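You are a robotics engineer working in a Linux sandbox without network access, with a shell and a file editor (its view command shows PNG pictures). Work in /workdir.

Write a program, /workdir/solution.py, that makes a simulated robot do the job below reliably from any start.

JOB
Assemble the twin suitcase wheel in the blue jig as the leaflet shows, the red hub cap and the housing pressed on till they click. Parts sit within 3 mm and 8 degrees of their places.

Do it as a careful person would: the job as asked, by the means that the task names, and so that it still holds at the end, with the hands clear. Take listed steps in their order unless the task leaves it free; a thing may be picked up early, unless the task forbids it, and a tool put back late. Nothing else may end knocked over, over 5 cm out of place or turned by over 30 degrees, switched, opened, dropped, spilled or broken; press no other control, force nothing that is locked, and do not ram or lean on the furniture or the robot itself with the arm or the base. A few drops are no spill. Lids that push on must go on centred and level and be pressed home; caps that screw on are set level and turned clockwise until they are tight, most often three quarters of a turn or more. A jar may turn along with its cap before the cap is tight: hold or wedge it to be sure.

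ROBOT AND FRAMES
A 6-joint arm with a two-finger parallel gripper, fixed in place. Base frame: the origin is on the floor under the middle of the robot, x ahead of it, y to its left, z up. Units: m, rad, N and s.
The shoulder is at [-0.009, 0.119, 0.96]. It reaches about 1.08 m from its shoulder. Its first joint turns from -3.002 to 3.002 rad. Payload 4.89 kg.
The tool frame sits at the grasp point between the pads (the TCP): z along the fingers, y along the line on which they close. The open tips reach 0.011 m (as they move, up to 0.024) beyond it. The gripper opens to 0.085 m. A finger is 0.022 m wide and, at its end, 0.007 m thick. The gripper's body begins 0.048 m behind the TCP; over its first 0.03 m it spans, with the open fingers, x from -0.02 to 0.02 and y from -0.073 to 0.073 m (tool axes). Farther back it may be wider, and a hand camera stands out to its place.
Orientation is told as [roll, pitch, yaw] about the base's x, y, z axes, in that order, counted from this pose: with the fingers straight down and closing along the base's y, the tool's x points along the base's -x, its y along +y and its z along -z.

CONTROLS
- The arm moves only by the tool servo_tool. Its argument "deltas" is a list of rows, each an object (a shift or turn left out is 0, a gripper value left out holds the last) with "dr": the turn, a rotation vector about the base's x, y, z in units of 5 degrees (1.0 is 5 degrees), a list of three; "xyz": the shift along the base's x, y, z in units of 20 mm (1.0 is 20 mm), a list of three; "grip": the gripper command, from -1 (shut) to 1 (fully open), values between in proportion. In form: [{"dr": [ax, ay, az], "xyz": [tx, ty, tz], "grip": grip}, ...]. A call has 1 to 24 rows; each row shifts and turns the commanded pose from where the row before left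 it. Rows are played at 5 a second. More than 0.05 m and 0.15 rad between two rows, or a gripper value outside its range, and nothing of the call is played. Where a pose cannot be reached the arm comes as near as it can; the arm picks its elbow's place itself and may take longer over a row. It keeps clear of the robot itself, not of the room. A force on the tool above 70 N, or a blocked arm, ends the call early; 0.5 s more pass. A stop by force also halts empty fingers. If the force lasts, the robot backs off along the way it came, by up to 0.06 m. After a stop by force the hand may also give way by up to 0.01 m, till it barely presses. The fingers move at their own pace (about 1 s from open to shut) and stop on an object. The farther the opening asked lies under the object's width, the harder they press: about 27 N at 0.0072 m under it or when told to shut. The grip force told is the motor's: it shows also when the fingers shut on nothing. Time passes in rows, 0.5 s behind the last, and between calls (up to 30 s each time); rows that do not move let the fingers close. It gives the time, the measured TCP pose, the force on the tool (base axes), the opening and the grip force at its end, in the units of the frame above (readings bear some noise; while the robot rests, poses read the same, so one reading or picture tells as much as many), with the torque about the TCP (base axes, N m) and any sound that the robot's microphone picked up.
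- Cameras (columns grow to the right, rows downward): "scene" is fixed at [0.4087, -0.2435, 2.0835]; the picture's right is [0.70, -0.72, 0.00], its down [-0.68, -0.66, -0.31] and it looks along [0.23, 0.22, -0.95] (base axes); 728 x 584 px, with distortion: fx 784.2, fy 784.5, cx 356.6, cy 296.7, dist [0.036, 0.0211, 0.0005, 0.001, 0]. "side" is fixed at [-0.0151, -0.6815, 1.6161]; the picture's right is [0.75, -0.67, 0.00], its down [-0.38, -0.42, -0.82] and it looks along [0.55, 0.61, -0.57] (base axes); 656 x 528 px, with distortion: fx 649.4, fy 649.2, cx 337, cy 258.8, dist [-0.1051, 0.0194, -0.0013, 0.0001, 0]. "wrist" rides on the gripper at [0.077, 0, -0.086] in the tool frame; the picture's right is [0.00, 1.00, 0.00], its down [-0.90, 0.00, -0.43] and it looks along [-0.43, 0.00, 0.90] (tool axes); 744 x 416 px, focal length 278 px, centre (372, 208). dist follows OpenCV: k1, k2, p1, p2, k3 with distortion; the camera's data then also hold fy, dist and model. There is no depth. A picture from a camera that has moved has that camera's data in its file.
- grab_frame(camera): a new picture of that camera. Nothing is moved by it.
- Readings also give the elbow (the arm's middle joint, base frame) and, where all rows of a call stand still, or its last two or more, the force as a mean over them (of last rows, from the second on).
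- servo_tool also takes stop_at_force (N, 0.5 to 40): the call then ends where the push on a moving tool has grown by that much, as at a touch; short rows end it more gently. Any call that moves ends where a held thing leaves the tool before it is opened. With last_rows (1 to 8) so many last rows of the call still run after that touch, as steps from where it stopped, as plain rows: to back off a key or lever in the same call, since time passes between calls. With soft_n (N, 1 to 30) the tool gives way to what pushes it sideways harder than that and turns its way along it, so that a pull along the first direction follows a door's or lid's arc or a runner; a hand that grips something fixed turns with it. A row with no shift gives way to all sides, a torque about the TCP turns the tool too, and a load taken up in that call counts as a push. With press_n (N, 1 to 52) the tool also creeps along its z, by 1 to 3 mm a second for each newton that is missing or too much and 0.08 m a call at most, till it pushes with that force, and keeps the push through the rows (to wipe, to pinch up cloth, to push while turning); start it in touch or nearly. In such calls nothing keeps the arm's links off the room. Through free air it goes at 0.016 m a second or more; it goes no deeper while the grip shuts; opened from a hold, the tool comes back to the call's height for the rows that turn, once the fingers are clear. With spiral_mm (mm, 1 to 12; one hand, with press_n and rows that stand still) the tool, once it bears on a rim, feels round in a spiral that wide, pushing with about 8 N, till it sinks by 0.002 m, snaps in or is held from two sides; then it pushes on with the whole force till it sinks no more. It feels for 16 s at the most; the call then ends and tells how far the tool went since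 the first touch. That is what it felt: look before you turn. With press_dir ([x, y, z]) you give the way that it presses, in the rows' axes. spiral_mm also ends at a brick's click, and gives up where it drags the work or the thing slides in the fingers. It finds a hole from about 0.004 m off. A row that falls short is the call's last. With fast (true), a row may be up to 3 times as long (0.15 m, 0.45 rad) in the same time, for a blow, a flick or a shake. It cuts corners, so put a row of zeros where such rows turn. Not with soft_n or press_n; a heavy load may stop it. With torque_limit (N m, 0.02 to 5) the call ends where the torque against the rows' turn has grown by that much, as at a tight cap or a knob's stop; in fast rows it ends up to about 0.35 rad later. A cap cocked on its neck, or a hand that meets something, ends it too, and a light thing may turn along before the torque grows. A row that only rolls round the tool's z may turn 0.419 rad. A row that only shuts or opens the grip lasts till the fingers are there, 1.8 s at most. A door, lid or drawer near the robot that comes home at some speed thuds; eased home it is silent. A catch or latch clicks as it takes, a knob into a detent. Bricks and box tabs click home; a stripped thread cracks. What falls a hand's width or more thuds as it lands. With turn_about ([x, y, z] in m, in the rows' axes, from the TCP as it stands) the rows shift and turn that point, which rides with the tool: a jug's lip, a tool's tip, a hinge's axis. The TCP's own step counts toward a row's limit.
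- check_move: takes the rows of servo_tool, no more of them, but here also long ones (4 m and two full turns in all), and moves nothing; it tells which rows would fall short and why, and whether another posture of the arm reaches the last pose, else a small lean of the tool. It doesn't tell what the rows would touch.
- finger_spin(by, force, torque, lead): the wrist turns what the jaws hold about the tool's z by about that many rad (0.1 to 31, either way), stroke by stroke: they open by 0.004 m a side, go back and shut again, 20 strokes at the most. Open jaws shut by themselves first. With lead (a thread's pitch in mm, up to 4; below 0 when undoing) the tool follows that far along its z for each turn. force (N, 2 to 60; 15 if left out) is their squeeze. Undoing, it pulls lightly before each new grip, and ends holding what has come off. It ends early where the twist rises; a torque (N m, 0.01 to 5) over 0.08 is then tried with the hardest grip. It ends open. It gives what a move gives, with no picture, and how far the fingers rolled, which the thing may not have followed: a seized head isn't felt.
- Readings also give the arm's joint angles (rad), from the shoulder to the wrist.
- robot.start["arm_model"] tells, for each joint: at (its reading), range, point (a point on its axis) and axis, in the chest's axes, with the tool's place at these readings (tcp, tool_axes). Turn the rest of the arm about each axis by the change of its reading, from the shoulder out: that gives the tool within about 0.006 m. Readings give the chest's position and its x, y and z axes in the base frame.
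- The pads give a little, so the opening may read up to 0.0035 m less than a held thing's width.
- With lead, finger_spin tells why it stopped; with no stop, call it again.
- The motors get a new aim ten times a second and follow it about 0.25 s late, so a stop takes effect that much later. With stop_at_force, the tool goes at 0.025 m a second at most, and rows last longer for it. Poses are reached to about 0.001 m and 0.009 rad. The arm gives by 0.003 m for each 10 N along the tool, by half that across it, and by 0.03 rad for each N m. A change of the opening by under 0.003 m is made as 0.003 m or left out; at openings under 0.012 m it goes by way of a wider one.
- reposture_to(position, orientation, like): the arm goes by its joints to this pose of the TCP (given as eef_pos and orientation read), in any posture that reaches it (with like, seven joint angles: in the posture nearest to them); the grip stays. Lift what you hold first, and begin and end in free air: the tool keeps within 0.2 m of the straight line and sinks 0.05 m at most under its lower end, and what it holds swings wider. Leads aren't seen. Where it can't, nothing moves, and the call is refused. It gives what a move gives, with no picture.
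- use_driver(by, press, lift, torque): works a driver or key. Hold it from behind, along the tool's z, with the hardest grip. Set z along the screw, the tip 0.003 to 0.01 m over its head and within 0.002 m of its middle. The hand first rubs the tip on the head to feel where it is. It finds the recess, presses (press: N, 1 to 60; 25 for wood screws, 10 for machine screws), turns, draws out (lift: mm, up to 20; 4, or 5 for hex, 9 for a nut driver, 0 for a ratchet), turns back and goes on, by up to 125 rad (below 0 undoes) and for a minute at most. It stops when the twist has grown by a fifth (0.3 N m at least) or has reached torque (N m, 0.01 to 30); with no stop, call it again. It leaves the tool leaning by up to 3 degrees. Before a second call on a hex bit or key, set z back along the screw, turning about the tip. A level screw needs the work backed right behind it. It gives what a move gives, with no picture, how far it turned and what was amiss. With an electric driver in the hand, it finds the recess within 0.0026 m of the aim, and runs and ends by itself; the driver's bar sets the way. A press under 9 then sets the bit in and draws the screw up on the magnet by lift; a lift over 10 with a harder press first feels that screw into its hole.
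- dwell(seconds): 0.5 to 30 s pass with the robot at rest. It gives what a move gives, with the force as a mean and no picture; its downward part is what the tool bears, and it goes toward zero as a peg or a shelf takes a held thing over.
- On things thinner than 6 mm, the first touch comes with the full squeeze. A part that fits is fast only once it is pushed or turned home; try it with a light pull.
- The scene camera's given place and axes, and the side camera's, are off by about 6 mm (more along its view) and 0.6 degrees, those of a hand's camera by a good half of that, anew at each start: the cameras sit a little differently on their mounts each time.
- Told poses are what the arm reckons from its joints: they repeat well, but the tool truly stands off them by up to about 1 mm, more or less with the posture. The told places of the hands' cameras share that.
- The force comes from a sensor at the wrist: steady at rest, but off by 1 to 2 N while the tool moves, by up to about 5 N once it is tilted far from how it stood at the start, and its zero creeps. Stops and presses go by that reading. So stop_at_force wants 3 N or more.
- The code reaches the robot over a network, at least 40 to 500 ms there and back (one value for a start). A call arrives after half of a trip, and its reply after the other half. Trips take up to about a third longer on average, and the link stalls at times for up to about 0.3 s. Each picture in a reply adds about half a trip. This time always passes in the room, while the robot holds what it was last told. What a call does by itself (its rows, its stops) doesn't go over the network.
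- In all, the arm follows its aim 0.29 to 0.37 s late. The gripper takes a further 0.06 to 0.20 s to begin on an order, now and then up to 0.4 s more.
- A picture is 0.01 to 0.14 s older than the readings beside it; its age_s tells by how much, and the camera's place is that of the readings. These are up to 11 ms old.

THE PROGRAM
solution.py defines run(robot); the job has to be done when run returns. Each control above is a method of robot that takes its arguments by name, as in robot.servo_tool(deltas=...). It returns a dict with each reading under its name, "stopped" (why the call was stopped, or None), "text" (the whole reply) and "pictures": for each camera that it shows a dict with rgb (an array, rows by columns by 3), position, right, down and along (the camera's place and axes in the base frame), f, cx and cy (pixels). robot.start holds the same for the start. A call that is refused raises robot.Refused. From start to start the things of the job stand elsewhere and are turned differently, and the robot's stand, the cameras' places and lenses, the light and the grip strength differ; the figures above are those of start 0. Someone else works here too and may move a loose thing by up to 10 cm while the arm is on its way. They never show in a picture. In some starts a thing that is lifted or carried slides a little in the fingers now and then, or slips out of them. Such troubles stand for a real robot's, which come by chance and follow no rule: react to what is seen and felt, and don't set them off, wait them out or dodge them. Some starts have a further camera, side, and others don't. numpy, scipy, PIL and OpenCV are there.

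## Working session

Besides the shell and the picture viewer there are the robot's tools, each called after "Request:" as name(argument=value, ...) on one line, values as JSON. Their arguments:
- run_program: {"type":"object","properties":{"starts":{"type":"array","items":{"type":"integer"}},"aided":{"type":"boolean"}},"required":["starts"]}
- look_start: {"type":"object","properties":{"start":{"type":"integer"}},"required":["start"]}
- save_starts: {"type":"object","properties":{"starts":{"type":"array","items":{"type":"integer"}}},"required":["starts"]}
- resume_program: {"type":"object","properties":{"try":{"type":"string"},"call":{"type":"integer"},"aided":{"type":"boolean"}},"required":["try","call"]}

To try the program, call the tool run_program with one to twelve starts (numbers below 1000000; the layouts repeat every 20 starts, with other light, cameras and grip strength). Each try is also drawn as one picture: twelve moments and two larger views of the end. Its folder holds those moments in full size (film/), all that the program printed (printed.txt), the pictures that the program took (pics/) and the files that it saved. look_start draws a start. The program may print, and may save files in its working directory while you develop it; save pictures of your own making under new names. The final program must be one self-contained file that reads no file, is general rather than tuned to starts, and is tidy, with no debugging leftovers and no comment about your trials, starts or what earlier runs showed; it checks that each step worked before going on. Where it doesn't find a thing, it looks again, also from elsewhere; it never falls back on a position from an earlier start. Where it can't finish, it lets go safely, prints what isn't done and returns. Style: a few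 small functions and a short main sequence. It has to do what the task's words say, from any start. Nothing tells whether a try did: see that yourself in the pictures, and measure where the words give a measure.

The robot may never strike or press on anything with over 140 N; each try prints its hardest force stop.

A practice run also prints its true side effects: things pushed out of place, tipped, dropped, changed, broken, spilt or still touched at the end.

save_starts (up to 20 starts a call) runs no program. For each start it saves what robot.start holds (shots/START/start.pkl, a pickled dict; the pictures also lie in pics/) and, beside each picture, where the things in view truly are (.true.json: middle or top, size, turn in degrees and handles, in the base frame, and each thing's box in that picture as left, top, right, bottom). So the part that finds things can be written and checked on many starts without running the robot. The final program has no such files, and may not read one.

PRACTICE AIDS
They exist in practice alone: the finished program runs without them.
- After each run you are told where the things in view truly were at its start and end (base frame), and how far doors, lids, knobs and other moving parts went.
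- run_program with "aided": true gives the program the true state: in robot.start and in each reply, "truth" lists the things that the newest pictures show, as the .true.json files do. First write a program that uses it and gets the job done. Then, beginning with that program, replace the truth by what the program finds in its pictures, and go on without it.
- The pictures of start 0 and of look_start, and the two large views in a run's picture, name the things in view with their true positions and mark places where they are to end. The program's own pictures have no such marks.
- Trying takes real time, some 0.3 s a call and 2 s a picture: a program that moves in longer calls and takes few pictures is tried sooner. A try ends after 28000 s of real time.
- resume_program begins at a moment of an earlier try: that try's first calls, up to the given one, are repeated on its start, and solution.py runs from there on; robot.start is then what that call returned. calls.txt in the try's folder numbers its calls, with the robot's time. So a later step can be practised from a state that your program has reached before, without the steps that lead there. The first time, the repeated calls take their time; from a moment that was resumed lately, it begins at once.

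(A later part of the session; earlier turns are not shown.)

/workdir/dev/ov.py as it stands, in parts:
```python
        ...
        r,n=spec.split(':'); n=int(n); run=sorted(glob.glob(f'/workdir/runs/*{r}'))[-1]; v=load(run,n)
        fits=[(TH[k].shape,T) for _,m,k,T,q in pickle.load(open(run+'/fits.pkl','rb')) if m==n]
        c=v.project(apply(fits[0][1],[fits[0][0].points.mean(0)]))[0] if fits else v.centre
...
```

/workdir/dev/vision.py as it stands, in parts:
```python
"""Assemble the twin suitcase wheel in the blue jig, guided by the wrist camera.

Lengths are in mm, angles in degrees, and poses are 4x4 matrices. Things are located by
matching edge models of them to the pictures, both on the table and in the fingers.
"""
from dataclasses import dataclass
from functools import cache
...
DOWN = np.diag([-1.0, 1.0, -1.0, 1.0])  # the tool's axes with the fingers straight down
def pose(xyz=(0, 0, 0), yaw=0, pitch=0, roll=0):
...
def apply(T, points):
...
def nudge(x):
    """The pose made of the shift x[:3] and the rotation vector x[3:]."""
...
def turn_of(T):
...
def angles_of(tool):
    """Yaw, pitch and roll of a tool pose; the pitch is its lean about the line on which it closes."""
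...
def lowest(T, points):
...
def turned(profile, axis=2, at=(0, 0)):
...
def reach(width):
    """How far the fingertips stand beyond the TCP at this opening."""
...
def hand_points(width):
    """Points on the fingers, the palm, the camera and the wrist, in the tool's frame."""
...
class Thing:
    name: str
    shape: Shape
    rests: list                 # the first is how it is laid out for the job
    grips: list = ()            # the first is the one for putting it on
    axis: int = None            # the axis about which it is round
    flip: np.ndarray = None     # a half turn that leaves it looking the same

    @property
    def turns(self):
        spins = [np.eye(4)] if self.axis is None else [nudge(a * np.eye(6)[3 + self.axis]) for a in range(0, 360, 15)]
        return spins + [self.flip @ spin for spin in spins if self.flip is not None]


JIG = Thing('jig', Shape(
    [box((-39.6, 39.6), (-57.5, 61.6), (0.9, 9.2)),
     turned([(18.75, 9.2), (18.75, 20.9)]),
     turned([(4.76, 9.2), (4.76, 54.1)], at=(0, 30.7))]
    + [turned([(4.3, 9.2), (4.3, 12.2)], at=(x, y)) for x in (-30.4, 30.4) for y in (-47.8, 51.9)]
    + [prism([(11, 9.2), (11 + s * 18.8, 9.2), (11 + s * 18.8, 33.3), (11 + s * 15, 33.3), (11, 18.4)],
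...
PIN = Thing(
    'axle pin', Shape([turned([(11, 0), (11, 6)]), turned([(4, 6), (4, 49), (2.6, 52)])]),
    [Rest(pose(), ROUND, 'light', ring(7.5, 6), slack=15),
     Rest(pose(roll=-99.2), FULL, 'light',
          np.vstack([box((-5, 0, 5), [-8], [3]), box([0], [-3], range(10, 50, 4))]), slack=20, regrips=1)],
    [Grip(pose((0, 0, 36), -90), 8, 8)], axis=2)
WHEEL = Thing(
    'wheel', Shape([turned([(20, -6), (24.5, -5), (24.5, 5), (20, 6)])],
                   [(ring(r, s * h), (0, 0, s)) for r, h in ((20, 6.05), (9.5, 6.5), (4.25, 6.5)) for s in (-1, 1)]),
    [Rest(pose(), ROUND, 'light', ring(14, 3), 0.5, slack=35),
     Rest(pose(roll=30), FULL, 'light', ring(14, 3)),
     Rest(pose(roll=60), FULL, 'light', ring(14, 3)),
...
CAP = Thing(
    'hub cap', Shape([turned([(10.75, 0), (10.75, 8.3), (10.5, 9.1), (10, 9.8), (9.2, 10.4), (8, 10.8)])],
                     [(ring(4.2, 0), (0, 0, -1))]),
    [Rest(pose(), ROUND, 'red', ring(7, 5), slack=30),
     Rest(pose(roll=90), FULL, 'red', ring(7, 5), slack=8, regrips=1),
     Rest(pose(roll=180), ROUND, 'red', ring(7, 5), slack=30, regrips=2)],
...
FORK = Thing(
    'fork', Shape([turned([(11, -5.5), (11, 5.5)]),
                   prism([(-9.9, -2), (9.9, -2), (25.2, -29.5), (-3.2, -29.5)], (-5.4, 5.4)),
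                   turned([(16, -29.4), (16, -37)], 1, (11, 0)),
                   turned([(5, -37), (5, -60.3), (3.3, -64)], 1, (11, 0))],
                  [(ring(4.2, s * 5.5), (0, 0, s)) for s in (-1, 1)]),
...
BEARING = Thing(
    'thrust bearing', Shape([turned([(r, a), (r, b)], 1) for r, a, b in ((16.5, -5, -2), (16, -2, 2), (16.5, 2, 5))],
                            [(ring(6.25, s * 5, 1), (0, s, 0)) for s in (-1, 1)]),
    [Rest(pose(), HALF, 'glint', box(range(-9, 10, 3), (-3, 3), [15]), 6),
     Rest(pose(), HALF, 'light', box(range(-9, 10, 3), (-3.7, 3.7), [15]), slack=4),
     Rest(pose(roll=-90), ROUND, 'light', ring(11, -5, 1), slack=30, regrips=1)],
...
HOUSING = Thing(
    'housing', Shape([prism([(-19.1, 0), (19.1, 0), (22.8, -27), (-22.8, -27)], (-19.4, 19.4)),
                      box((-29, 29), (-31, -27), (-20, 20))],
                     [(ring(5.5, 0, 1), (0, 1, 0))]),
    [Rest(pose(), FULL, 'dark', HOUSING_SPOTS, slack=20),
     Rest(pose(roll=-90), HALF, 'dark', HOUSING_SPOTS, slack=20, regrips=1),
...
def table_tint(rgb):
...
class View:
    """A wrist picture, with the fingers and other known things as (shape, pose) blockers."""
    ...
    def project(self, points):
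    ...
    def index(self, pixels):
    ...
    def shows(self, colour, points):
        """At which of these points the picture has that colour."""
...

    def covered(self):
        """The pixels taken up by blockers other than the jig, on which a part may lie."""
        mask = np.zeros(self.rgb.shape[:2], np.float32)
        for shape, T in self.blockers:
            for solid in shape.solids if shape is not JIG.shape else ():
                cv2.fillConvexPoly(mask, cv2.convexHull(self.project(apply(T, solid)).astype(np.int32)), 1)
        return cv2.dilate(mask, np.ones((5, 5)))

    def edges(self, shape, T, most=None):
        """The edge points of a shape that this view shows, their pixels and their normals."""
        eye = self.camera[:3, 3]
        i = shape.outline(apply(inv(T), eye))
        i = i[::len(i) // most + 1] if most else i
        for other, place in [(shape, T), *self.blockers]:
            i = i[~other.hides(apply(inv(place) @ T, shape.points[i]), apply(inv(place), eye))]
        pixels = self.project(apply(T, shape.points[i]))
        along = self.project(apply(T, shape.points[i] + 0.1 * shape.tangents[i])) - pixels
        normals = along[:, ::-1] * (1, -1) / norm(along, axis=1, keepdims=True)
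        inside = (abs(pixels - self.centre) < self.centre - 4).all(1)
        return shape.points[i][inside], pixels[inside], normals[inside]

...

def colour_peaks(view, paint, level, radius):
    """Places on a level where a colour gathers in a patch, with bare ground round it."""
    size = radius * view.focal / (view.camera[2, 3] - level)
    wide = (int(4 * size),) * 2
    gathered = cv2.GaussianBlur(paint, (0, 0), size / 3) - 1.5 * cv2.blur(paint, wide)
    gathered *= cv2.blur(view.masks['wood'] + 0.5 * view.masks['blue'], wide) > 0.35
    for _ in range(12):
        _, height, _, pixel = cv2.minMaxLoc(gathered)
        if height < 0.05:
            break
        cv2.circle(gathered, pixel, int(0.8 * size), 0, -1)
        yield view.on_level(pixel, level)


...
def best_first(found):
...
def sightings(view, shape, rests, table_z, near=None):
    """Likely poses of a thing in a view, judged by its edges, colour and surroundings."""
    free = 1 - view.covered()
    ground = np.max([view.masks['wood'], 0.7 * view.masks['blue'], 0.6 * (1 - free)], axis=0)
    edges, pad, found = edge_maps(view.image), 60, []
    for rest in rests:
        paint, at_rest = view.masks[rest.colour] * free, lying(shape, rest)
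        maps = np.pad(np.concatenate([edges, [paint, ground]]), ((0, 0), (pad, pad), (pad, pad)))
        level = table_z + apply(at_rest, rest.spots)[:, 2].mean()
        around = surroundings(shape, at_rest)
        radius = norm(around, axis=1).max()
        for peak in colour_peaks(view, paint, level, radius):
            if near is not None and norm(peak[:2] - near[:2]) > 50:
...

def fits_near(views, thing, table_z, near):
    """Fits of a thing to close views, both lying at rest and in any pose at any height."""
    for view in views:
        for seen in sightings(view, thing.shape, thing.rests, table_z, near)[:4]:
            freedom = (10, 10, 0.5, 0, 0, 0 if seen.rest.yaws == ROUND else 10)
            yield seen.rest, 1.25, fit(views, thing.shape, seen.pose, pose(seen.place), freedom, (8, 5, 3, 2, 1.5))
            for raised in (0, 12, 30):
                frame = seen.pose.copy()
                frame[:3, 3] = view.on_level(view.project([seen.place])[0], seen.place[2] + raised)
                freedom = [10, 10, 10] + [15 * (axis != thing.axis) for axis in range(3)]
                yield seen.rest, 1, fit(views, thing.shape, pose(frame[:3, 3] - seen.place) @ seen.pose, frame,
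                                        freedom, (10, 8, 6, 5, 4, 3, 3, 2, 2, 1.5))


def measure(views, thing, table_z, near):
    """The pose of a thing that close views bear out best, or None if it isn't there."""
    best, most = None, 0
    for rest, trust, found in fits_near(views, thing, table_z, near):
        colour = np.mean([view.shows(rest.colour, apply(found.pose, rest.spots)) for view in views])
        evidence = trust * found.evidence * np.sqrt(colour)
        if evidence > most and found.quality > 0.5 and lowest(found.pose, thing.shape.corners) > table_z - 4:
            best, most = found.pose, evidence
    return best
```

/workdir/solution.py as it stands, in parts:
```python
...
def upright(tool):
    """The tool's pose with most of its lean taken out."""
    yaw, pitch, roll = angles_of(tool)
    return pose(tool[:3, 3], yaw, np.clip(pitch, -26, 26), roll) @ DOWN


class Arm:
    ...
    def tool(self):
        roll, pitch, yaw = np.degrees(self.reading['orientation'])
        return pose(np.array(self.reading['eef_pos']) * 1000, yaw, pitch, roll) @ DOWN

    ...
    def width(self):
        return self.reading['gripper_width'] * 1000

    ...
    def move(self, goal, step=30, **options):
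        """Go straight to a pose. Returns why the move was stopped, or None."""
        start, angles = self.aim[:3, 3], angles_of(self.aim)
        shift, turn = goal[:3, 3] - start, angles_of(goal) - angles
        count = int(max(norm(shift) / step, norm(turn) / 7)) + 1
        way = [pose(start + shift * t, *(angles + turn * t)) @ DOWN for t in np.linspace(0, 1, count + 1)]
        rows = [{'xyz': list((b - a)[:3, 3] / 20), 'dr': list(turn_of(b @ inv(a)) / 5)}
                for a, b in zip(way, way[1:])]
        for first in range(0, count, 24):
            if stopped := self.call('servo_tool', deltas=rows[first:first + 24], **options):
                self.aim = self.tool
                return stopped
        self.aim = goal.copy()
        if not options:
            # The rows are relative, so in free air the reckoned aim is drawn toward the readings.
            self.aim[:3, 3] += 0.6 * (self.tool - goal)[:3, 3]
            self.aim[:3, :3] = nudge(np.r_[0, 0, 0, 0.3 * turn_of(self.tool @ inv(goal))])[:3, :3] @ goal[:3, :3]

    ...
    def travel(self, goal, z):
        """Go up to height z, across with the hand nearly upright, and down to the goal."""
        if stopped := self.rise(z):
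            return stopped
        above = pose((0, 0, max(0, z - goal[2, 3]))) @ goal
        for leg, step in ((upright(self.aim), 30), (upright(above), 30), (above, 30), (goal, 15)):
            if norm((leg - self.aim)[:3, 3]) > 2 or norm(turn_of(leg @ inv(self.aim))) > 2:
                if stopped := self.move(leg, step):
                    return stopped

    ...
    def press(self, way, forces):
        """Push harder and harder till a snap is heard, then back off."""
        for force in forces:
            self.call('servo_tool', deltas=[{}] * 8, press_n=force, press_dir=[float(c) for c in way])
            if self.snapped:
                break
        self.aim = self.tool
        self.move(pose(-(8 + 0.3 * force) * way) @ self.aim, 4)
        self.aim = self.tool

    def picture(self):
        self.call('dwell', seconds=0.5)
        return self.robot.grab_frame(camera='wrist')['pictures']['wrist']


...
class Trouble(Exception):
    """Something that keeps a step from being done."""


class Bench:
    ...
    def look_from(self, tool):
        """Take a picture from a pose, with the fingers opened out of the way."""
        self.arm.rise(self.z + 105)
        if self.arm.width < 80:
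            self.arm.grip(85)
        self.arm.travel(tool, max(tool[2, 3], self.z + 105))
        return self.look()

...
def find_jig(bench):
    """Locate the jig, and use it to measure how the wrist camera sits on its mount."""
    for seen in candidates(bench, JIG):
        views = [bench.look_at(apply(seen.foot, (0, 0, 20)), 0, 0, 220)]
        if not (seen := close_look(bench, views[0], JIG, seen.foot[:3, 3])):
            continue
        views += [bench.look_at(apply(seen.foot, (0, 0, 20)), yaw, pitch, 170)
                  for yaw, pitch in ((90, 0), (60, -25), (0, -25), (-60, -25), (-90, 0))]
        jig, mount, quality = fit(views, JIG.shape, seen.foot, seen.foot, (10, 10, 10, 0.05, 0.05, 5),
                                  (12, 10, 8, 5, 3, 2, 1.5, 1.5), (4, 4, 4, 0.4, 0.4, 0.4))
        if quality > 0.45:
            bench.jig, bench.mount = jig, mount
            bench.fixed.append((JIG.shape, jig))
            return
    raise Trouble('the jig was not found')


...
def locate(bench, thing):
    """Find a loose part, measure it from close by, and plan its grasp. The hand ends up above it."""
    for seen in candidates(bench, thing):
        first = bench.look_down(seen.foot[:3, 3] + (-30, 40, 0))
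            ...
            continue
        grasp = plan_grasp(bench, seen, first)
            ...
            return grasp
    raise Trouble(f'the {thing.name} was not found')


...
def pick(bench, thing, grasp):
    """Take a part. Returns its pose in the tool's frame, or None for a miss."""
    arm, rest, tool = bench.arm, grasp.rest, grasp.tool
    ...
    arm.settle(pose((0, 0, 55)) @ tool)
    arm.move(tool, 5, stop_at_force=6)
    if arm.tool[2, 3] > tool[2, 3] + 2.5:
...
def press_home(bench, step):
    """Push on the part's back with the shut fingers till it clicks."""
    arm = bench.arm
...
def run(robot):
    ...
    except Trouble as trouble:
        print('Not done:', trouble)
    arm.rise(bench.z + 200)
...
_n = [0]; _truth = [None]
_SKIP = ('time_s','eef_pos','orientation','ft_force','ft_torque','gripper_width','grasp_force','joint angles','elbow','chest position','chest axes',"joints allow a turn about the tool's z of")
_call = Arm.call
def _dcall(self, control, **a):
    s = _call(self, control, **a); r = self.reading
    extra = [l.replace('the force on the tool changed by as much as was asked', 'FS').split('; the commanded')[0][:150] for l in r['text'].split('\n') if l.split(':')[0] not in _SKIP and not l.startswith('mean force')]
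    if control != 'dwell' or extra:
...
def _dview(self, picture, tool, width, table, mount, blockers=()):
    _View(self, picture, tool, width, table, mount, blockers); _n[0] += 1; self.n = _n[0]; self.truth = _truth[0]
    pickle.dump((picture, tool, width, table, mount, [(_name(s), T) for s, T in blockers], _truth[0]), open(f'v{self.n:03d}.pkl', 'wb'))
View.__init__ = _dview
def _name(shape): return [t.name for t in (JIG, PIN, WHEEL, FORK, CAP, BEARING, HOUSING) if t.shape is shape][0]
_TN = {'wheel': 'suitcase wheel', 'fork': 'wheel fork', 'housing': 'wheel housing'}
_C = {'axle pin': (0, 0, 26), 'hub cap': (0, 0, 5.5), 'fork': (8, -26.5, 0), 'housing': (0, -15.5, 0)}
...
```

```bash
cd /workdir && python - <<'E'
s=open('dev/vision.py').read()
def rep(a,b):
    global s
    assert s.count(a)==1,(s.count(a),a); s=s.replace(a,b)
def between(a,b,new):
    global s
    i=s.index(a); j=s.index(b,i) if b else len(s); s=s[:i]+new+s[j:]
rep("((16.5, -5, -2), (16, -2, 2), (16.5, 2, 5))","((16.5, -5, -2.35), (16.2, -2.35, 2.35), (16.5, 2.35, 5))")
between("    @property\n    def turns(self):","JIG = Thing(",'''    def turns(self, step):
        """Turns that leave it looking the same."""
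        spins = [np.eye(4)] if self.axis is None else [nudge(a * np.eye(6)[3 + self.axis]) for a in range(0, 360, step)]
        return spins + [self.flip @ spin for spin in spins if self.flip is not None]


''')
between("    def covered(self):","    def edges(self",'''    def covered(self, but=None):
        """The pixels taken up by the blockers."""
        mask = np.zeros(self.rgb.shape[:2], np.float32)
        for shape, T in self.blockers:
            for solid in shape.solids if shape is not but else ():
                cv2.fillConvexPoly(mask, cv2.convexHull(self.project(apply(T, solid)).astype(np.int32)), 1)
        return cv2.dilate(mask, np.ones((5, 5)))

''')
rep("""    free = 1 - view.covered()
    ground = np.max([view.masks['wood'], 0.7 * view.masks['blue'], 0.6 * (1 - free)], axis=0)
""","""    free = 1 - view.covered(but=JIG.shape)
    ground = np.maximum(view.masks['wood'], 0.7 * view.covered())
""")
rep("cv2.blur(view.masks['wood'] + 0.5 * view.masks['blue'], wide) > 0.35","cv2.blur(ground, wide) > 0.35")
rep("def colour_peaks(view, paint, level, radius):","def colour_peaks(view, paint, ground, level, radius):")
rep("colour_peaks(view, paint, level, radius):\n            if","colour_peaks(view, paint, ground, level, radius):\n            if")
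between("\n\ndef measure(",None,"")
open('dev/vision.py','w').write(s)
E
cat > dev/robot.py <<'E'


# ---------------------------------------------------------------- the arm

class Trouble(Exception):
    """Something that keeps a step from being done."""


class Missing(Trouble):
    """A thing that is nowhere to be seen."""


def upright(tool):
    """The tool's pose with most of its lean taken out."""
    yaw, pitch, roll = angles_of(tool)
    return pose(tool[:3, 3], yaw, np.clip(pitch, -26, 26), roll) @ DOWN


class Arm:
    """The robot, with the pose it was last sent to and whether it has heard a snap."""

    def __init__(self, robot):
        self.robot, self.reading, self.snapped = robot, robot.start, False
        self.aim = self.tool

    @property
    def tool(self):
        T = pose(np.array(self.reading['eef_pos']) * 1000)
        T[:3, :3] = Rotation.from_euler('xyz', self.reading['orientation']).as_matrix()
        return T @ DOWN

    @property
    def width(self):
        return self.reading['gripper_width'] * 1000

    def ask(self, control, **arguments):
        try:
            reply = getattr(self.robot, control)(**arguments)
        except self.robot.Refused as refusal:
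            raise Trouble(f'a call was refused: {refusal}')
        heard = [line for line in reply['text'].splitlines() if line.startswith('heard')]
        self.snapped |= any('snap' in line or 'click' in line for line in heard)
        return reply

    def servo(self, rows, **options):
        self.reading = self.ask('servo_tool', deltas=rows, **options)
        return self.reading['stopped']

    def move(self, goal, step=30, touch=None):
        """Go straight to a pose, or only till the tool meets the force touch."""
        start, angles = self.aim[:3, 3], angles_of(self.aim)
        shift, turn = goal[:3, 3] - start, angles_of(goal) - angles
        count = int(max(norm(shift) / step, abs(turn).sum() / 8)) + 1
        way = [pose(start + shift * t, *(angles + turn * t)) @ DOWN for t in np.linspace(0, 1, count + 1)]
        rows = [{'xyz': ((b - a)[:3, 3] / 20).tolist(), 'dr': (turn_of(b @ inv(a)) / 5).tolist()}
                for a, b in zip(way, way[1:])]
        for first in range(0, count, 24):
            if stopped := self.servo(rows[first:first + 24], **({'stop_at_force': touch} if touch else {})):
                self.aim = self.tool
                if touch and 'force' in stopped:
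                    return
                raise Trouble(stopped)
        self.aim = goal.copy()
        if not touch:
            # The rows are relative, so in free air the reckoned aim is drawn toward the readings.
            self.aim[:3, 3] += 0.6 * (self.tool - goal)[:3, 3]
            self.aim[:3, :3] = nudge(np.r_[0, 0, 0, 0.3 * turn_of(self.tool @ inv(goal))])[:3, :3] @ goal[:3, :3]

    def settle(self, goal):
        for _ in range(4):
            self.move(goal)
            if norm((self.tool - goal)[:3, 3]) < 0.6:
                break

    def rise(self, z):
        if z > self.aim[2, 3] + 1:
            self.move(pose((0, 0, z - self.aim[2, 3])) @ self.aim, 15)

    def travel(self, goal, z):
        """Go up to height z, across with the hand nearly upright, and down to the goal."""
        self.rise(z)
        above = pose((0, 0, max(0, z - goal[2, 3]))) @ goal
        for leg, step in ((upright(self.aim), 30), (upright(above), 30), (above, 30), (goal, 15)):
            if norm((leg - self.aim)[:3, 3]) > 2 or norm(turn_of(leg @ inv(self.aim))) > 2:
                self.move(leg, step)

    def grip(self, width):
        self.servo([{'grip': float(np.clip(width / 42.5 - 1, -1, 1))}])

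    def press(self, way, forces):
        """Push harder and harder till a snap is heard, then back off."""
        for force in forces:
            self.servo([{}] * 8, press_n=force, press_dir=way.tolist())
            if self.snapped:
                break
        self.aim = self.tool
        self.move(pose(-(8 + 0.3 * force) * way) @ self.aim, 4)
        self.aim = self.tool

    def picture(self):
        self.reading = self.ask('dwell', seconds=0.5)
        return self.ask('grab_frame', camera='wrist')['pictures']['wrist']


# ---------------------------------------------------------------- finding things

class Bench:
    """What is known of the table: the jig, the steps done, the latest overviews, and what is held."""

    def __init__(self, arm):
        self.arm, self.table, self.mount = arm, None, np.eye(4)
        self.jig, self.fixed, self.overviews = pose((720, 60, 740)), [], {}
        self.load, self.misses = None, []

    @property
    def z(self):
        return self.jig[2, 3]

    def look(self):
        picture = self.arm.picture()
        if self.table is None:
            self.table = table_tint(picture['rgb'])
        return View(picture, self.arm.tool, self.arm.width, self.table, self.mount, self.fixed)

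    def look_from(self, tool):
        """Take a picture from a pose, with the fingers opened out of the way."""
        self.arm.rise(self.z + 105)
        if self.arm.width < 80:
            self.arm.grip(85)
        self.arm.travel(tool, max(tool[2, 3], self.z + 105))
        return self.look()

    def look_at(self, point, yaw, pitch, distance):
        tool = pose(yaw=yaw, pitch=pitch) @ DOWN
        sight = np.array((77, 0, -87)) + distance * np.array((-0.43, 0, 0.903))
        return self.look_from(pose(point - apply(tool, sight)) @ tool)

    def look_down(self, point, yaw=0, height=105):
        return self.look_from(pose((*point[:2], self.z + height), yaw) @ DOWN)

    def overview(self, offset):
        if offset not in self.overviews:
            self.overviews[offset] = self.look_down(self.jig[:2, 3] + offset, height=290)
        return self.overviews[offset]

    def meets(self, points, margin):
        return any(shape.meets(apply(inv(T), points), margin) for shape, T in self.fixed)

    def unclear(self, points, grounds, views=()):
        """The share of the points that aren't seen to be in free air, with bare ground behind them."""
        views = (*views, *self.overviews.values())
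        return 1 - np.any([view.shows(ground, points) for view in views for ground in grounds], axis=0).mean()


NEAR_VIEWS = [(-130, 120), (70, 120), (70, -170), (-130, -170)]
FAR_VIEWS = [(-250, -30), (-130, -380), (30, -380), (0, -30), (0, 300), (-130, 330)]


def candidates(bench, thing):
    """Places where a thing may be, best first; when they run out, it looks again and farther afield."""
    for offsets, rests, least, most in ((NEAR_VIEWS, thing.rests[:1], 0.6, 2), (NEAR_VIEWS, thing.rests, 0.4, 4),
                                        (FAR_VIEWS, thing.rests, 0.3, 6)):
        tried = []
        for seen in best_first([seen for offset in offsets
                                for seen in sightings(bench.overview(offset), thing.shape, rests, bench.z)]):
            new = all(norm(seen.place - other) > 30 for other in tried)
            if seen.score > least and len(tried) < most and new and 300 < norm(seen.place[:2]) < 980:
                tried.append(seen.place)
                yield seen.place
        if least == 0.6:
            bench.overviews.clear()


def find_jig(bench):
    """Locate the jig, and use it to measure how the wrist camera sits on its mount."""
    for place in candidates(bench, JIG):
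        views = [bench.look_at(place + (0, 0, 11), 0, 0, 220)]
        found = sightings(views[0], JIG.shape, JIG.rests, bench.z, place)
        if not found or found[0].score < 0.55:
            continue
        views += [bench.look_at(found[0].place + (0, 0, 11), yaw, pitch, 170)
                  for yaw, pitch in ((90, 0), (60, -25), (0, -25), (-60, -25), (-90, 0))]
        jig = fit(views, JIG.shape, found[0].pose, found[0].pose, (10, 10, 10, 0.05, 0.05, 5),
                  (12, 10, 8, 5, 3, 2, 1.5, 1.5), (4, 4, 4, 0.4, 0.4, 0.4))
        if jig.quality > 0.45:
            bench.jig, bench.mount = jig.pose, jig.mount
            bench.fixed.append((JIG.shape, jig.pose))
            for view in bench.overviews.values():
                view.camera = view.camera @ jig.mount
                view.blockers += bench.fixed
            return
    raise Missing('the jig was not found')


def measure(bench, views, thing, near):
    """The pose of a loose thing that close views bear out best, or None if it isn't there."""
    best, most = None, 0
    for rest, trust, found in fits_near(views, thing, bench.z, near):
        colour = np.mean([view.shows(rest.colour, apply(found.pose, rest.spots)) for view in views])
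        evidence = trust * found.evidence * np.sqrt(colour)
        sunk = bench.z - lowest(found.pose, thing.shape.corners)
        cores = apply(found.pose, [solid.mean(0) for solid in thing.shape.solids])
        if evidence > most and found.quality > 0.55 and sunk < 4 and not bench.meets(cores, -2):
            best, most = pose((0, 0, max(0, sunk))) @ found.pose, evidence
    return best


def locate(bench, thing, hints):
    """Find a loose part and measure it from close by. Returns its pose and those views."""
    for place in chain(hints, candidates(bench, thing)):
        views = [bench.look_down(place - (20, 0, 0), yaw) for yaw in (0, -90)]
        if (T := measure(bench, views, thing, place)) is not None:
            return T, views
    raise Missing(f'the {thing.name} was not found')


# ---------------------------------------------------------------- choosing a grasp

@dataclass
class Grasp:
    thing: Thing
    width: float
    tool: np.ndarray            # where the tool takes the part
    held: np.ndarray            # the part's pose in the tool's frame
    final: bool                 # whether it can be put on in this grasp
    cost: float = 0


def way_down(grasp):
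    """The best way to lay a held part down: its cost, and the tool's pose over a spot of the table."""
    thing, best = grasp.thing, (np.inf, None)
    hand = np.vstack([hand_points(grasp.width), hand_points(grasp.width + 14)])
    for rest, turn in product(thing.rests, thing.turns(180)):
        wanted = angles_of(rest.tilt @ turn @ inv(grasp.held))[1:]
        pitch, roll = np.clip(wanted, (-22, -15), (70, 15))
        askew = norm(wanted - (pitch, roll))
        cost = 1 + rest.regrips + askew / 60 + abs(pitch) / 300
        if askew < rest.slack and cost < best[0]:
            tool = pose(pitch=pitch, roll=roll) @ DOWN
            part = apply(tool @ grasp.held, thing.shape.corners)
            if lowest(tool, hand) > part[:, 2].min() + 0.8:
                best = cost, pose((*-part[:, :2].mean(0), -part[:, 2].min())) @ tool
    return best


def final_grasps(thing, T):
    grip = thing.grips[0]
    hold = grip.frame @ DOWN @ pose((grip.aside, 0, grip.depth - reach(grip.width)))
    return [Grasp(thing, grip.width, T @ turn @ hold, inv(hold), True) for turn in thing.turns(15)]


def other_grasps(thing, T):
    """Grasps that only serve to lay a part down better."""
    for turn, grip in product(thing.turns(30), thing.grips):
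        frame = T @ turn @ grip.frame @ DOWN
        yaw, _, roll = angles_of(frame)
        for pitch, aside, depth in product((-20, -10, 0, 15), (0, -3, 3, -6, 6, 8), (grip.depth, 2, 0)):
            if abs(roll) < 26:
                tool = pose(frame[:3, 3], yaw, pitch, roll) @ DOWN @ pose((aside, 0, depth - reach(grip.width)))
                yield Grasp(thing, grip.width, tool, inv(tool) @ T @ turn, False,
                            (abs(aside) + grip.depth - depth + abs(roll) / 2) / 40)


def grasp_cost(bench, grasp, views):
    """How far from the seat a grasp leaves the part, and how awkward and cramped it is."""
    shape, (yaw, pitch, roll) = grasp.thing.shape, angles_of(grasp.tool)
    floor = lowest(grasp.tool @ grasp.held, shape.corners)
    hand = apply(grasp.tool, hand_points(grasp.width + 14))
    if (abs(yaw) > 140 or not -24 < pitch < 30 or abs(roll) > 26
            or lowest(grasp.tool, hand_points(grasp.width)) < floor + 0.8
            or shape.meets(apply(inv(grasp.held), hand_points(grasp.width + 4)), 0.5)):
        return np.inf
    cost = grasp.cost + abs(yaw) / 400 + (0 if grasp.final else way_down(grasp)[0])
    if cost == np.inf or bench.meets(hand, 1):
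        return np.inf
    missed = sum(abs(apply(inv(miss), hand) - hand_points(grasp.width + 14)).max() < 70 for miss in bench.misses)
    return cost + 4 * bench.unclear(hand, ('wood', 'blue'), views) + 0.7 * missed


def plan_grasp(bench, thing, T, views):
    def cheapest(grasps):
        return min(((grasp_cost(bench, grasp, views), grasp) for grasp in grasps), key=lambda pair: pair[0])

    cost, grasp = cheapest(final_grasps(thing, T))
    if cost > 1:
        cost, grasp = cheapest([grasp, *other_grasps(thing, T)])
    if cost == np.inf:
        raise Trouble(f'the {thing.name} lies where the fingers cannot take it')
    return grasp


# ---------------------------------------------------------------- handling a part

def holding(bench):
    return bench.load is not None and abs(bench.arm.width - bench.load.width) < 3


def pick(bench, grasp):
    arm, part = bench.arm, grasp.tool @ grasp.held
    before = grasp.tool @ pose((0, 0, -55))
    arm.travel(pose((0, 0, 30)) @ before, bench.z + 105)
    arm.grip(grasp.width + 14)
    arm.settle(before)
    arm.move(grasp.tool, 5, touch=6)
    bench.load = grasp
    if norm((arm.tool - grasp.tool)[:3, 3]) < 3:
        arm.grip(0)
    if not holding(bench):
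        bench.misses.append(grasp.tool)
        raise Trouble(f'the fingers missed the {grasp.thing.name}')
    for view in bench.overviews.values():
        view.blockers.append((grasp.thing.shape, part))
    centred = grasp.held[1, 3]
    grasp.held = inv(arm.tool) @ part
    grasp.held[1, 3] = centred


def lift(bench):
    """Raise the held part clear of everything. Returns the tool's height."""
    z = bench.z + 85 + apply(bench.load.held, bench.load.thing.shape.corners)[:, 2].max()
    bench.arm.move(pose((0, 0, 15)) @ bench.arm.aim, 5)
    bench.arm.rise(z)
    return z


def in_hand(bench):
    """Look how the part sits in the fingers, as it may have slid."""
    load, view = bench.load, bench.look()
    if not holding(bench):
        raise Trouble(f'the {load.thing.name} slipped out')
    guess, frame = view.tool @ load.held, view.tool @ pose((0, 0, 12))
    firm = fit([view], load.thing.shape, guess, frame, (1, 0.7, 0.1, 0.1, 0.1, 1), (4, 3, 2, 1.5))
    slid = fit([view], load.thing.shape, guess, frame, (4, 0.7, 4, 0.3, 3, 1), (12, 8, 5, 3, 2, 1.5))
    load.held = inv(view.tool) @ (slid if slid.quality > firm.quality + 0.1 else firm).pose
    return load.held


def release(bench):
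    bench.arm.grip(bench.load.width + 14)
    bench.load = None


def lay_down(bench):
    """Put the held part down on a bare stretch of the table. Returns where."""
    arm, down = bench.arm, way_down(bench.load)[1]
    if down is None:
        down = pose((0, 0, -lowest(DOWN @ bench.load.held, bench.load.thing.shape.corners))) @ DOWN
    hand, patch = hand_points(bench.load.width + 24), turned([(r, 0) for r in (15, 35, 55)])
    spots = [pose(apply(bench.jig, (x, y, 0)), yaw)
             for x in range(-190, -39, 25) for y in range(-225, 226, 25) for yaw in (-90, -70, 70)]
    spot = min(spots, key=lambda spot: 3 * bench.unclear(apply(spot @ down, hand), ['table'])
               + bench.unclear(apply(spot, patch), ['table']) + norm((spot @ down - arm.tool)[:3]) / 5000)
    arm.travel(pose((0, 0, 20)) @ spot @ down, lift(bench))
    arm.move(pose((0, 0, -2)) @ spot @ down, 2, touch=4)
    release(bench)
    arm.move(arm.aim @ pose((0, 0, -25)), 8)
    return spot[:3, 3]


def fetch(bench, thing):
    """Take a part as it has to be held, laying it down anew as often as that needs."""
    hints = []
    for _ in range(5):
        pick(bench, plan_grasp(bench, thing, *locate(bench, thing, hints)))
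        if bench.load.final:
            return
        hints = [lay_down(bench)]
    raise Trouble(f'the {thing.name} could not be turned the right way up')


def let_go(bench):
    """Empty the hand without dropping anything, and take it clear."""
    if holding(bench):
        lay_down(bench)
    elif bench.load:
        release(bench)
    bench.arm.rise(bench.z + 150)


# ---------------------------------------------------------------- the assembly

@dataclass
class Step:
    thing: Thing
    place: tuple                # the part's seat in the jig
    direction: tuple            # the way in which it goes on
    depth: float                # how far it goes on
    clicks: bool = False

    def seat(self, jig):
        return jig @ pose(self.place), jig[:3, :3] @ self.direction


DOWNWARD, ALONG_STEM = (0, 0, -1), (0, 1, 0)
STEPS = [Step(PIN, (0, 0, 16), DOWNWARD, 5),
         Step(WHEEL, (0, 0, 28.5), DOWNWARD, 46),
         Step(FORK, (0, 0, 41), DOWNWARD, 33),
         Step(WHEEL, (0, 0, 53.5), DOWNWARD, 21),
         Step(CAP, (0, 0, 61.5), DOWNWARD, 7, clicks=True),
         Step(BEARING, (11, -42, 41), ALONG_STEM, 27),
         Step(HOUSING, (11, -47, 41), ALONG_STEM, 17, clicks=True)]


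def put_on(bench, step):
    """Carry the held part to its seat and slide it on; where it meets a rim, try a little aside."""
    arm, (seat, way) = bench.arm, step.seat(bench.jig)
    entry, z = pose(-(step.depth + 6) * way) @ seat, lift(bench)
    arm.travel(entry @ inv(in_hand(bench)), z)
    for a, b in ((0, 0), (0, 0), (1.5, 0), (-1.5, 0), (0, 1.5), (0, -1.5)):
        aside, held = pose((a, 0, 0) + b * np.cross(way, (1, 0, 0))), in_hand(bench)
        arm.settle(aside @ entry @ inv(held))
        arm.move(aside @ pose(3 * way) @ seat @ inv(held), 2, touch=6)
        if (seat - arm.tool @ held)[:3, 3] @ way < 0.55 * step.depth:
            return release(bench)
        arm.move(entry @ inv(held), 4)
    raise Trouble(f'the {step.thing.name} would not go on')


def press_home(bench, step):
    """Push on the part's back with the shut fingers till it clicks."""
    arm, (seat, way) = bench.arm, step.seat(bench.jig)
    if step.thing is CAP:
        touch = seat @ pose((0, 0, 11), yaw=-90) @ DOWN @ pose((0, 0, -reach(0)))
    else:
        touch = seat @ pose((0, -31.5, -2), yaw=-90, pitch=10) @ DOWN @ pose((-11, 0, -reach(0)))
    before = pose(-(0.55 * step.depth + 4) * way) @ touch
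    arm.rise(bench.z + 110)
    arm.grip(0)
    arm.travel(before, bench.z + 110)
    arm.settle(before)
    arm.move(pose(4 * way) @ touch, 2, touch=4)
    arm.press(way, (15, 27, 38, 50))
    if not arm.snapped:
        raise Trouble(f'the {step.thing.name} did not click')


def is_on(bench, step):
    """Whether the part is seen on its seat, from one side or another."""
    (seat, way), thing = step.seat(bench.jig), step.thing
    rest = next(rest for rest in thing.rests if rest.slack)
    for yaw in (0, -70, 70):
        view = bench.look_at(apply(bench.jig, (0, -20, 40)), yaw, -15, 180)
        view.blockers = [(shape, T) for shape, T in view.blockers if not np.allclose(T, seat)]
        for short in (0, min(0.4 * step.depth, 5)):
            found = fit([view], thing.shape, pose(-short * way) @ seat, seat, 1 + 3 * abs(np.r_[step.direction, 0, 0, 0]))
            if (found.quality > 0.52 and view.shows(rest.colour, apply(found.pose, rest.spots)).mean() > 0.3
                    and (found.pose - seat)[:3, 3] @ way < 3):
                return True
    return False


def do_step(bench, step, again):
    if not (again and is_on(bench, step)):
        bench.arm.snapped = False
        fetch(bench, step.thing)
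        put_on(bench, step)
    if step.clicks and not bench.arm.snapped:
        press_home(bench, step)
    if not is_on(bench, step):
        raise Trouble(f'the {step.thing.name} is not on its seat')
    bench.fixed.append((step.thing.shape, step.seat(bench.jig)[0]))


def steps_done(bench):
    return max(0, len(bench.fixed) - 1)


def assemble(bench):
    """Do the steps in their order; after a mishap, see what still sits and go on from there."""
    again, mishaps = False, 0
    while steps_done(bench) < len(STEPS):
        try:
            while again and steps_done(bench) and not is_on(bench, STEPS[steps_done(bench) - 1]):
                bench.fixed.pop()
            do_step(bench, STEPS[steps_done(bench)], again)
            again = False
        except Trouble as trouble:
            again, mishaps = True, mishaps + 1
            if isinstance(trouble, Missing) or mishaps > 12:
                raise
            print('Trying again:', trouble)
            let_go(bench)
            bench.overviews.clear()


def run(robot):
    bench = Bench(Arm(robot))
    try:
        find_jig(bench)
        assemble(bench)
        print('Done: all parts are on, and the hub cap and the housing clicked.')
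    except Trouble as trouble:
        print(f'Not done: {trouble}. Still to put on:',
              ', '.join(step.thing.name for step in STEPS[steps_done(bench):]))
    with suppress(Trouble):
        let_go(bench)
E
sed -i 's/^from dataclasses import dataclass/from contextlib import suppress\nfrom dataclasses import dataclass/' dev/vision.py
cat > dev/debug.py <<'E'


# ======== debug wrapper
import pickle, sys, time
np.set_printoptions(precision=1, suppress=True, linewidth=200)
import builtins
def print(*a, **k):
    with open('log.txt', 'a') as f: builtins.print(*a, file=f)
    if str(a[0]).startswith(('Not done', 'Trying')): builtins.print(*[str(x)[:110] for x in a])
_n = [0]; _truth = [None]; _calls = [0]
_SKIP = ('time_s','eef_pos','orientation','ft_force','ft_torque','gripper_width','grasp_force','joint angles','elbow','chest position','chest axes',"joints allow a turn about the tool's z of")
_ask = Arm.ask
def _who():
    f = sys._getframe(2)
    while f.f_code.co_name in ('servo', 'move', 'grip', 'settle', 'rise', 'travel', 'picture', '_dask'): f = f.f_back
    return f.f_code.co_name
def _dask(self, control, **a):
    r = _ask(self, control, **a); _calls[0] += 1
    if control == 'grab_frame':
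        _truth[0] = r.get('truth'); return r
    self.reading = r
    extra = [l.replace('the force on the tool changed by as much as was asked', 'FS').split('; the commanded')[0][:150] for l in r['text'].split('\n') if l.split(':')[0] not in _SKIP and not l.startswith('mean force')]
    if control != 'dwell' or extra:
        opts = {k: v for k, v in a.items() if k not in ('deltas', 'press_dir')}
        if 'deltas' in a and 'grip' in a['deltas'][0]: opts['grip'] = round((a['deltas'][0]['grip'] + 1) * 42.5)
        print(f"  {'mv' if not (opts or extra) else 'do'} #{_calls[0]} {_who()} {opts or ''} t={r['time_s']} p={self.tool[:3,3]} a={angles_of(self.tool)} F={r['ft_force']} w={self.width:.1f}", extra or '')
    return r
Arm.ask = _dask
_View = View.__init__
def _dview(self, picture, tool, width, table, mount, blockers=()):
    _View(self, picture, tool, width, table, mount, blockers); _n[0] += 1; self.n = _n[0]; self.truth = _truth[0]
    picture = dict(picture, rgb=cv2.imencode('.png', picture['rgb'])[1])
    pickle.dump((picture, tool, width, table, mount, [(_name(s), T) for s, T in blockers], _truth[0]), open(f'v{self.n:03d}.pkl', 'wb'))
View.__init__ = _dview
def _name(shape): return [t.name for t in (JIG, PIN, WHEEL, FORK, CAP, BEARING, HOUSING) if t.shape is shape][0]
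_TN = {'wheel': 'suitcase wheel', 'fork': 'wheel fork', 'housing': 'wheel housing'}
_C = {'axle pin': (0, 0, 26), 'hub cap': (0, 0, 5.5), 'fork': (8, -26.5, 0), 'housing': (0, -15.5, 0)}
def _desc(name, T, v):
    c = apply(T, _C.get(name, (0, 0, 0)))
    tr = sorted([t for t in v.truth or [] if t['name'] == _TN.get(name, name)], key=lambda t: norm(np.array(t['centre']) * 1000 - c))
    return f"c={c} ypr={angles_of(T @ DOWN).round()} " + (f"err={c - np.array(tr[0]['centre']) * 1000} tilt={tr[0]['tilt']}" if tr else '')
_fit = fit
_fits = []; _qs = {}
def _keep(*row): _fits.append(row); pickle.dump(_fits, open('fits.pkl', 'wb'))
def fit(views, shape, guess, frame, freedom, *a, **k):
    f = _fit(views, shape, guess, frame, freedom, *a, **k); name = _name(shape); v = views[-1]; who = sys._getframe(1).f_code.co_name
    if who == 'fits_near':
        _qs[tuple(f.pose[:2, 3].round(6))] = f.quality; return f
    d = inv(frame) @ f.pose @ inv(guess) @ frame
    print(f"FIT {who} v{v.n} {name} q={f.quality:.2f} moved={d[:3,3]}{turn_of(d)} {_desc(name, f.pose, v)}")
    _keep(who, v.n, name, f.pose, f.quality)
    return f
_measure = measure
def measure(bench, views, thing, near):
    t0 = time.time(); _qs.clear(); T = _measure(bench, views, thing, near); v = views[-1]
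    if T is None: print(f'MEAS v{v.n} {thing.name} none near {near} best q={max(_qs.values(), default=0):.2f}')
    else:
        q = _qs[tuple(T[:2, 3].round(6))]
        print(f'MEAS v{v.n} {thing.name} q={q:.2f} {_desc(thing.name, T, v)} low={lowest(T, thing.shape.corners) - bench.z:.1f} {time.time() - t0:.0f}s')
        for v in views: _keep('measure', v.n, thing.name, T, q)
    return T
_plan = plan_grasp
def plan_grasp(bench, thing, T, views):
    t0 = time.time(); g = _plan(bench, thing, T, views); d = way_down(g)
    print('PLAN', angles_of(g.tool).round(), 'w', g.width, 'cost %.2f' % grasp_cost(bench, g, views), 'final' if g.final else f'down {d[0]:.2f} {angles_of(d[1]).round()} off {g.cost:.2f}', f'{time.time() - t0:.0f}s')
    return g
_release = release
def release(bench):
    who = sys._getframe(1)
    if who.f_code.co_name == 'put_on':
        L = who.f_locals; print('short %.1f' % ((L['seat'] - bench.arm.tool @ L['held'])[:3, 3] @ L['way']))
    _release(bench)
E
python - <<'E'
s=open('/workdir/dev/ov.py').read()
s=s.replace("    v=View(","    if pic['rgb'].ndim<3: pic['rgb']=cv2.imdecode(pic['rgb'],1)\n    v=View(")
open('/workdir/dev/ov.py','w').write(s)
E
cat > dev/sum.sh <<'E'
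for d in "$@"; do echo "== $d: short $(grep "^short" $d/log.txt | tr '\n' ' ' | sed 's/short //g')| q $(grep "^MEAS" $d/log.txt | sed 's/.*none.*/none/; s/.* q=0\([0-9.]*\).*/\1/' | tr '\n' ' ')| on $(grep "FIT is_on" $d/log.txt | sed 's/.* q=0*\([0-9.]*\).*/\1/' | tr '\n' ' ')| snap $(grep 'snap' $d/log.txt | sed "s/ *do #[0-9]* \([a-z_]*\) {'[a-z_]*': \([^}]*\)}.*/\1:\2/" | tr '\n' ' ')| $(tail -5 $d/log.txt | grep -o '^Done\|^Not done')"; grep "left the tool\|thud\|Traceback\|out of reach\|blocked" $d/log.txt | sed 's/ F=.*w=/ w=/' | cut -c1-170; done
E
cat > dev/build.sh <<'E'
cd /workdir; if [ "$1" = final ]; then cat dev/vision.py dev/robot.py > solution.py; else cat dev/vision.py dev/robot.py dev/debug.py "$@" > solution.py; fi; python -c "import solution"
E
sh dev/build.sh; du -sh runs; df -h /workdir | tail -1
```

```text
1.4G	runs
/dev/vda        252G  2.9G   79G   4% /
```

Request:
run_program(starts=[100,101], aided=true)

```text
start 100: the program ran to its end; ended at 580 s after 353 calls; force stops 0; side effects: none; picture: runs/014_start100/film.png
truly, at the start (base frame, m): axle pin middle [0.733, 0.333, 0.766], turned 91.0 degrees; suitcase wheel middle [0.894, 0.175, 0.746], turned 126.0 degrees; suitcase wheel middle [0.609, 0.143, 0.746], turned 150.0 degrees; wheel fork middle [0.826, -0.178, 0.768], turned 0.0 degrees; thrust bearing middle [0.745, -0.172, 0.763], turned 0.0 degrees; hub cap middle [0.895, -0.12, 0.746], turned 17.0 degrees; wheel housing middle [0.68, -0.038, 0.76], turned -3.0 degrees; fork rest middle [0.785, -0.173, 0.751], turned -90.0 degrees
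truly, at the end (base frame, m): axle pin middle [0.77, 0.061, 0.782], turned 12.0 degrees; suitcase wheel middle [0.77, 0.061, 0.768], turned -46.0 degrees; suitcase wheel middle [0.77, 0.061, 0.794], turned 30.0 degrees; wheel fork middle [0.778, 0.034, 0.781], turned 0.0 degrees; thrust bearing middle [0.781, 0.019, 0.781], turned 0.0 degrees; hub cap middle [0.77, 0.061, 0.807], turned -58.0 degrees; wheel housing middle [0.781, -0.003, 0.781], turned 0.0 degrees; fork rest middle [0.785, -0.173, 0.751], turned -90.0 degrees; leaflet middle [1.066, -0.039, 0.873], turned -88.0 degrees
truly, parts that move: white card box inner wall turns from 90 (shut) to 0 (open) degrees: -0 at the start, -0 to -0 on the way, -0 at the end; white card box wall top turns from 90 (shut) to 0 (open) degrees: -0 at the start, -0 to -0 on the way, -0 at the end; white card box front wall turns from 90 (shut) to 0 (open) degrees: -0 at the start, -0 to -0 on the way, -0 at the end; white card box right front ear turns from 90 (shut) to 0 (open) degrees: -0 at the start, -0 to -0 on the way, -0 at the end; stapler arm turns from 0 (shut) to 9 (open) degrees: -0 at the start, -0 to -0 on the way, -0 at the end
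Trying again: the fingers missed the wheel
Trying again: stopped in row 9: the held thing left the tool; the commanded pose is now the measured one

start 101: the program ran to its end; ended at 573 s after 290 calls; force stops 0; side effects: none; picture: runs/014_start101/film.png
truly, at the start (base frame, m): axle pin middle [0.596, 0.167, 0.766], turned 38.0 degrees; suitcase wheel middle [0.719, 0.127, 0.746], turned 6.0 degrees; suitcase wheel middle [0.569, 0.089, 0.746], turned 79.0 degrees; wheel fork middle [0.797, -0.203, 0.768], turned 7.0 degrees; thrust bearing middle [0.715, -0.209, 0.763], turned 7.0 degrees; hub cap middle [0.625, 0.006, 0.746], turned 117.0 degrees; wheel housing middle [0.598, -0.073, 0.76], turned -20.0 degrees; fork rest middle [0.755, -0.204, 0.751], turned -83.0 degrees
truly, at the end (base frame, m): axle pin middle [0.72, 0.01, 0.782], turned -52.0 degrees; suitcase wheel middle [0.72, 0.01, 0.769], turned -85.0 degrees; suitcase wheel middle [0.72, 0.01, 0.794], turned 5.0 degrees; wheel fork middle [0.728, -0.016, 0.781], turned 0.0 degrees; thrust bearing middle [0.731, -0.032, 0.781], turned 0.0 degrees; hub cap middle [0.72, 0.01, 0.807], turned 33.0 degrees; wheel housing middle [0.731, -0.053, 0.781], turned 0.0 degrees; fork rest middle [0.755, -0.204, 0.751], turned -83.0 degrees; leaflet middle [1.038, 0.07, 0.873], turned -97.0 degrees
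truly, parts that move: white card box inner wall turns from 90 (shut) to 0 (open) degrees: -0 at the start, -0 to -0 on the way, -0 at the end
Trying again: the fingers missed the wheel
```

```bash
cd /workdir && sh dev/sum.sh runs/014_*; grep -h "^MEAS\|^PLAN\|^Trying" runs/014_start100/log.txt | cut -c1-170; grep -h -B5 "^Trying again: the fingers" runs/014_start10?/log.txt | cut -c1-200
```

```text
== runs/014_start100: short 1.1 0.0 -0.3 -0.4 0.8 -1.0 -0.4 | q .86 .95 .94 .89 .69 .95 .98 .89 .79 | on .82 .81 .20 .21 .20 .21 .13 .21 .87 .22 .24 .21 .22 .12 .21 .89 .73 .80 1.00 .88 .77 | snap press:27 put_on:6 | Done
  do #133 put_on  t=211.8 p=[783.7  81.  848.6] a=[-82.    0.3   0.4] w=13.4 ['stopped in row 9: the held thing left the tool']
Trying again: stopped in row 9: the held thing left the tool; the commanded pose is now the measured one
== runs/014_start101: short 0.3 -0.0 -0.4 0.3 2.7 0.2 -0.4 | q .84 .91 .78 .94 .92 .99 .91 .83 | on .92 .87 .73 .75 .20 .23 .26 .22 .20 .17 .83 .96 .92 .78 | snap press:27 put_on:6 | Done
MEAS v12 axle pin q=0.86 c=[733.5 333.1 766.1] ypr=[-0. -0.  0.] err=[0.5 0.1 0.1] tilt=0 low=0.0 2s
PLAN [-15.  -0.   0.] w 8 cost 0.29 final 0s
MEAS v18 wheel q=0.95 c=[893.7 175.7 746.8] ypr=[-0. -0. -0.] err=[-0.3  0.7  0.8] tilt=0 low=0.6 4s
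PLAN [-0. -0. -0.] w 49.5 cost 0.25 final 0s
Trying again: the fingers missed the wheel
MEAS v28 wheel q=0.94 c=[888.3 236.  746.7] ypr=[-0. -0. -0.] err=[0.3 1.  0.7] tilt=0 low=0.5 6s
PLAN [-15.  -0.  -0.] w 49.5 cost 0.18 final 0s
Trying again: stopped in row 9: the held thing left the tool; the commanded pose is now the measured one
MEAS v39 wheel q=0.89 c=[929.8 147.7 746.5] ypr=[ 0. -0. -0.] err=[-0.2  0.7  0.5] tilt=0 low=0.4 5s
PLAN [-45.  -0.   0.] w 49.5 cost 0.61 final 0s
MEAS v44 fork q=0.69 c=[ 825.7 -177.   767.4] ypr=[-0. -0. -0.] err=[-0.3  1.  -0.6] tilt=90 low=11.3 7s
PLAN [-90.  -0.   0.] w 32 cost 0.65 final 0s
MEAS v49 wheel q=0.95 c=[609.5 143.4 746.2] ypr=[ 0. -0. -0.] err=[0.5 0.4 0.2] tilt=0 low=0.0 5s
PLAN [30. -0. -0.] w 49.5 cost 0.15 final 0s
MEAS v54 hub cap q=0.98 c=[ 895.4 -119.9  746. ] ypr=[-0. -0. -0.] err=[ 0.4  0.1 -0. ] tilt=0 low=0.3 2s
PLAN [-15.  -0.  -0.] w 21.5 cost 0.57 final 0s
MEAS v59 thrust bearing q=0.89 c=[ 744.8 -172.   762.6] ypr=[-0. -0.  0.] err=[-0.2 -0.  -0.4] tilt=90 low=5.9 4s
PLAN [-90.   0. -15.] w 33 cost 0.51 final 0s
MEAS v64 housing q=0.79 c=[680.2 -38.3 760.2] ypr=[-3. -0.  0.] err=[ 0.2 -0.3  0.2] tilt=90 low=0.1 6s
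PLAN [-93.   0.   0.] w 45 cost 0.37 final 0s
  mv #86 pick  t=132.6 p=[894.  176.3 848.3] a=[0.1 0.1 0. ] F=[-0.5, -0.6, 0.0] w=85.1 
  do #87 pick {'grip': 64} t=133.9 p=[894.2 176.2 848.8] a=[ 0.1 -0.   0. ] F=[-0.4, -0.5, 0.0] w=63.4 
  mv #88 pick  t=134.9 p=[894.4 176.1 818.9] a=[0.1 0.1 0. ] F=[-0.5, -0.3, 0.2] w=63.4 
  mv #89 pick  t=135.9 p=[893.6 175.8 818.7] a=[ 0.1 -0.   0. ] F=[-0.3, -0.4, 0.3] w=63.4 
  do #90 pick {'stop_at_force': 6} t=139.0 p=[893.3 175.6 771. ] a=[0.1 0.1 0.1] F=[0.3, -1.1, 1.9] w=63.4 ['stopped in row 12: FS']
Trying again: the fingers missed the wheel
--
  mv #135 pick  t=270.2 p=[568.2  88.6 819. ] a=[44.8  0.2  0.1] F=[-0.4, -0.6, 0.3] w=63.3 
  mv #136 pick  t=271.4 p=[568.9  89.6 819.4] a=[44.8  0.2  0.1] F=[-0.5, -0.9, 0.6] w=63.3 
  mv #137 pick  t=272.6 p=[568.9  89.6 819.3] a=[44.8  0.2  0.1] F=[-0.3, -0.9, 0.5] w=63.3 
  do #138 pick {'stop_at_force': 6} t=276.0 p=[569.5  88.8 763.4] a=[44.8  0.2  0.1] F=[0.1, -0.7, 0.5] w=63.3 
  do #139 pick {'grip': 0} t=278.5 p=[569.4  88.8 764.1] a=[45.   0.2  0.1] F=[-0.3, -1.7, 2.2] w=0.0 
Trying again: the fingers missed the wheel
```

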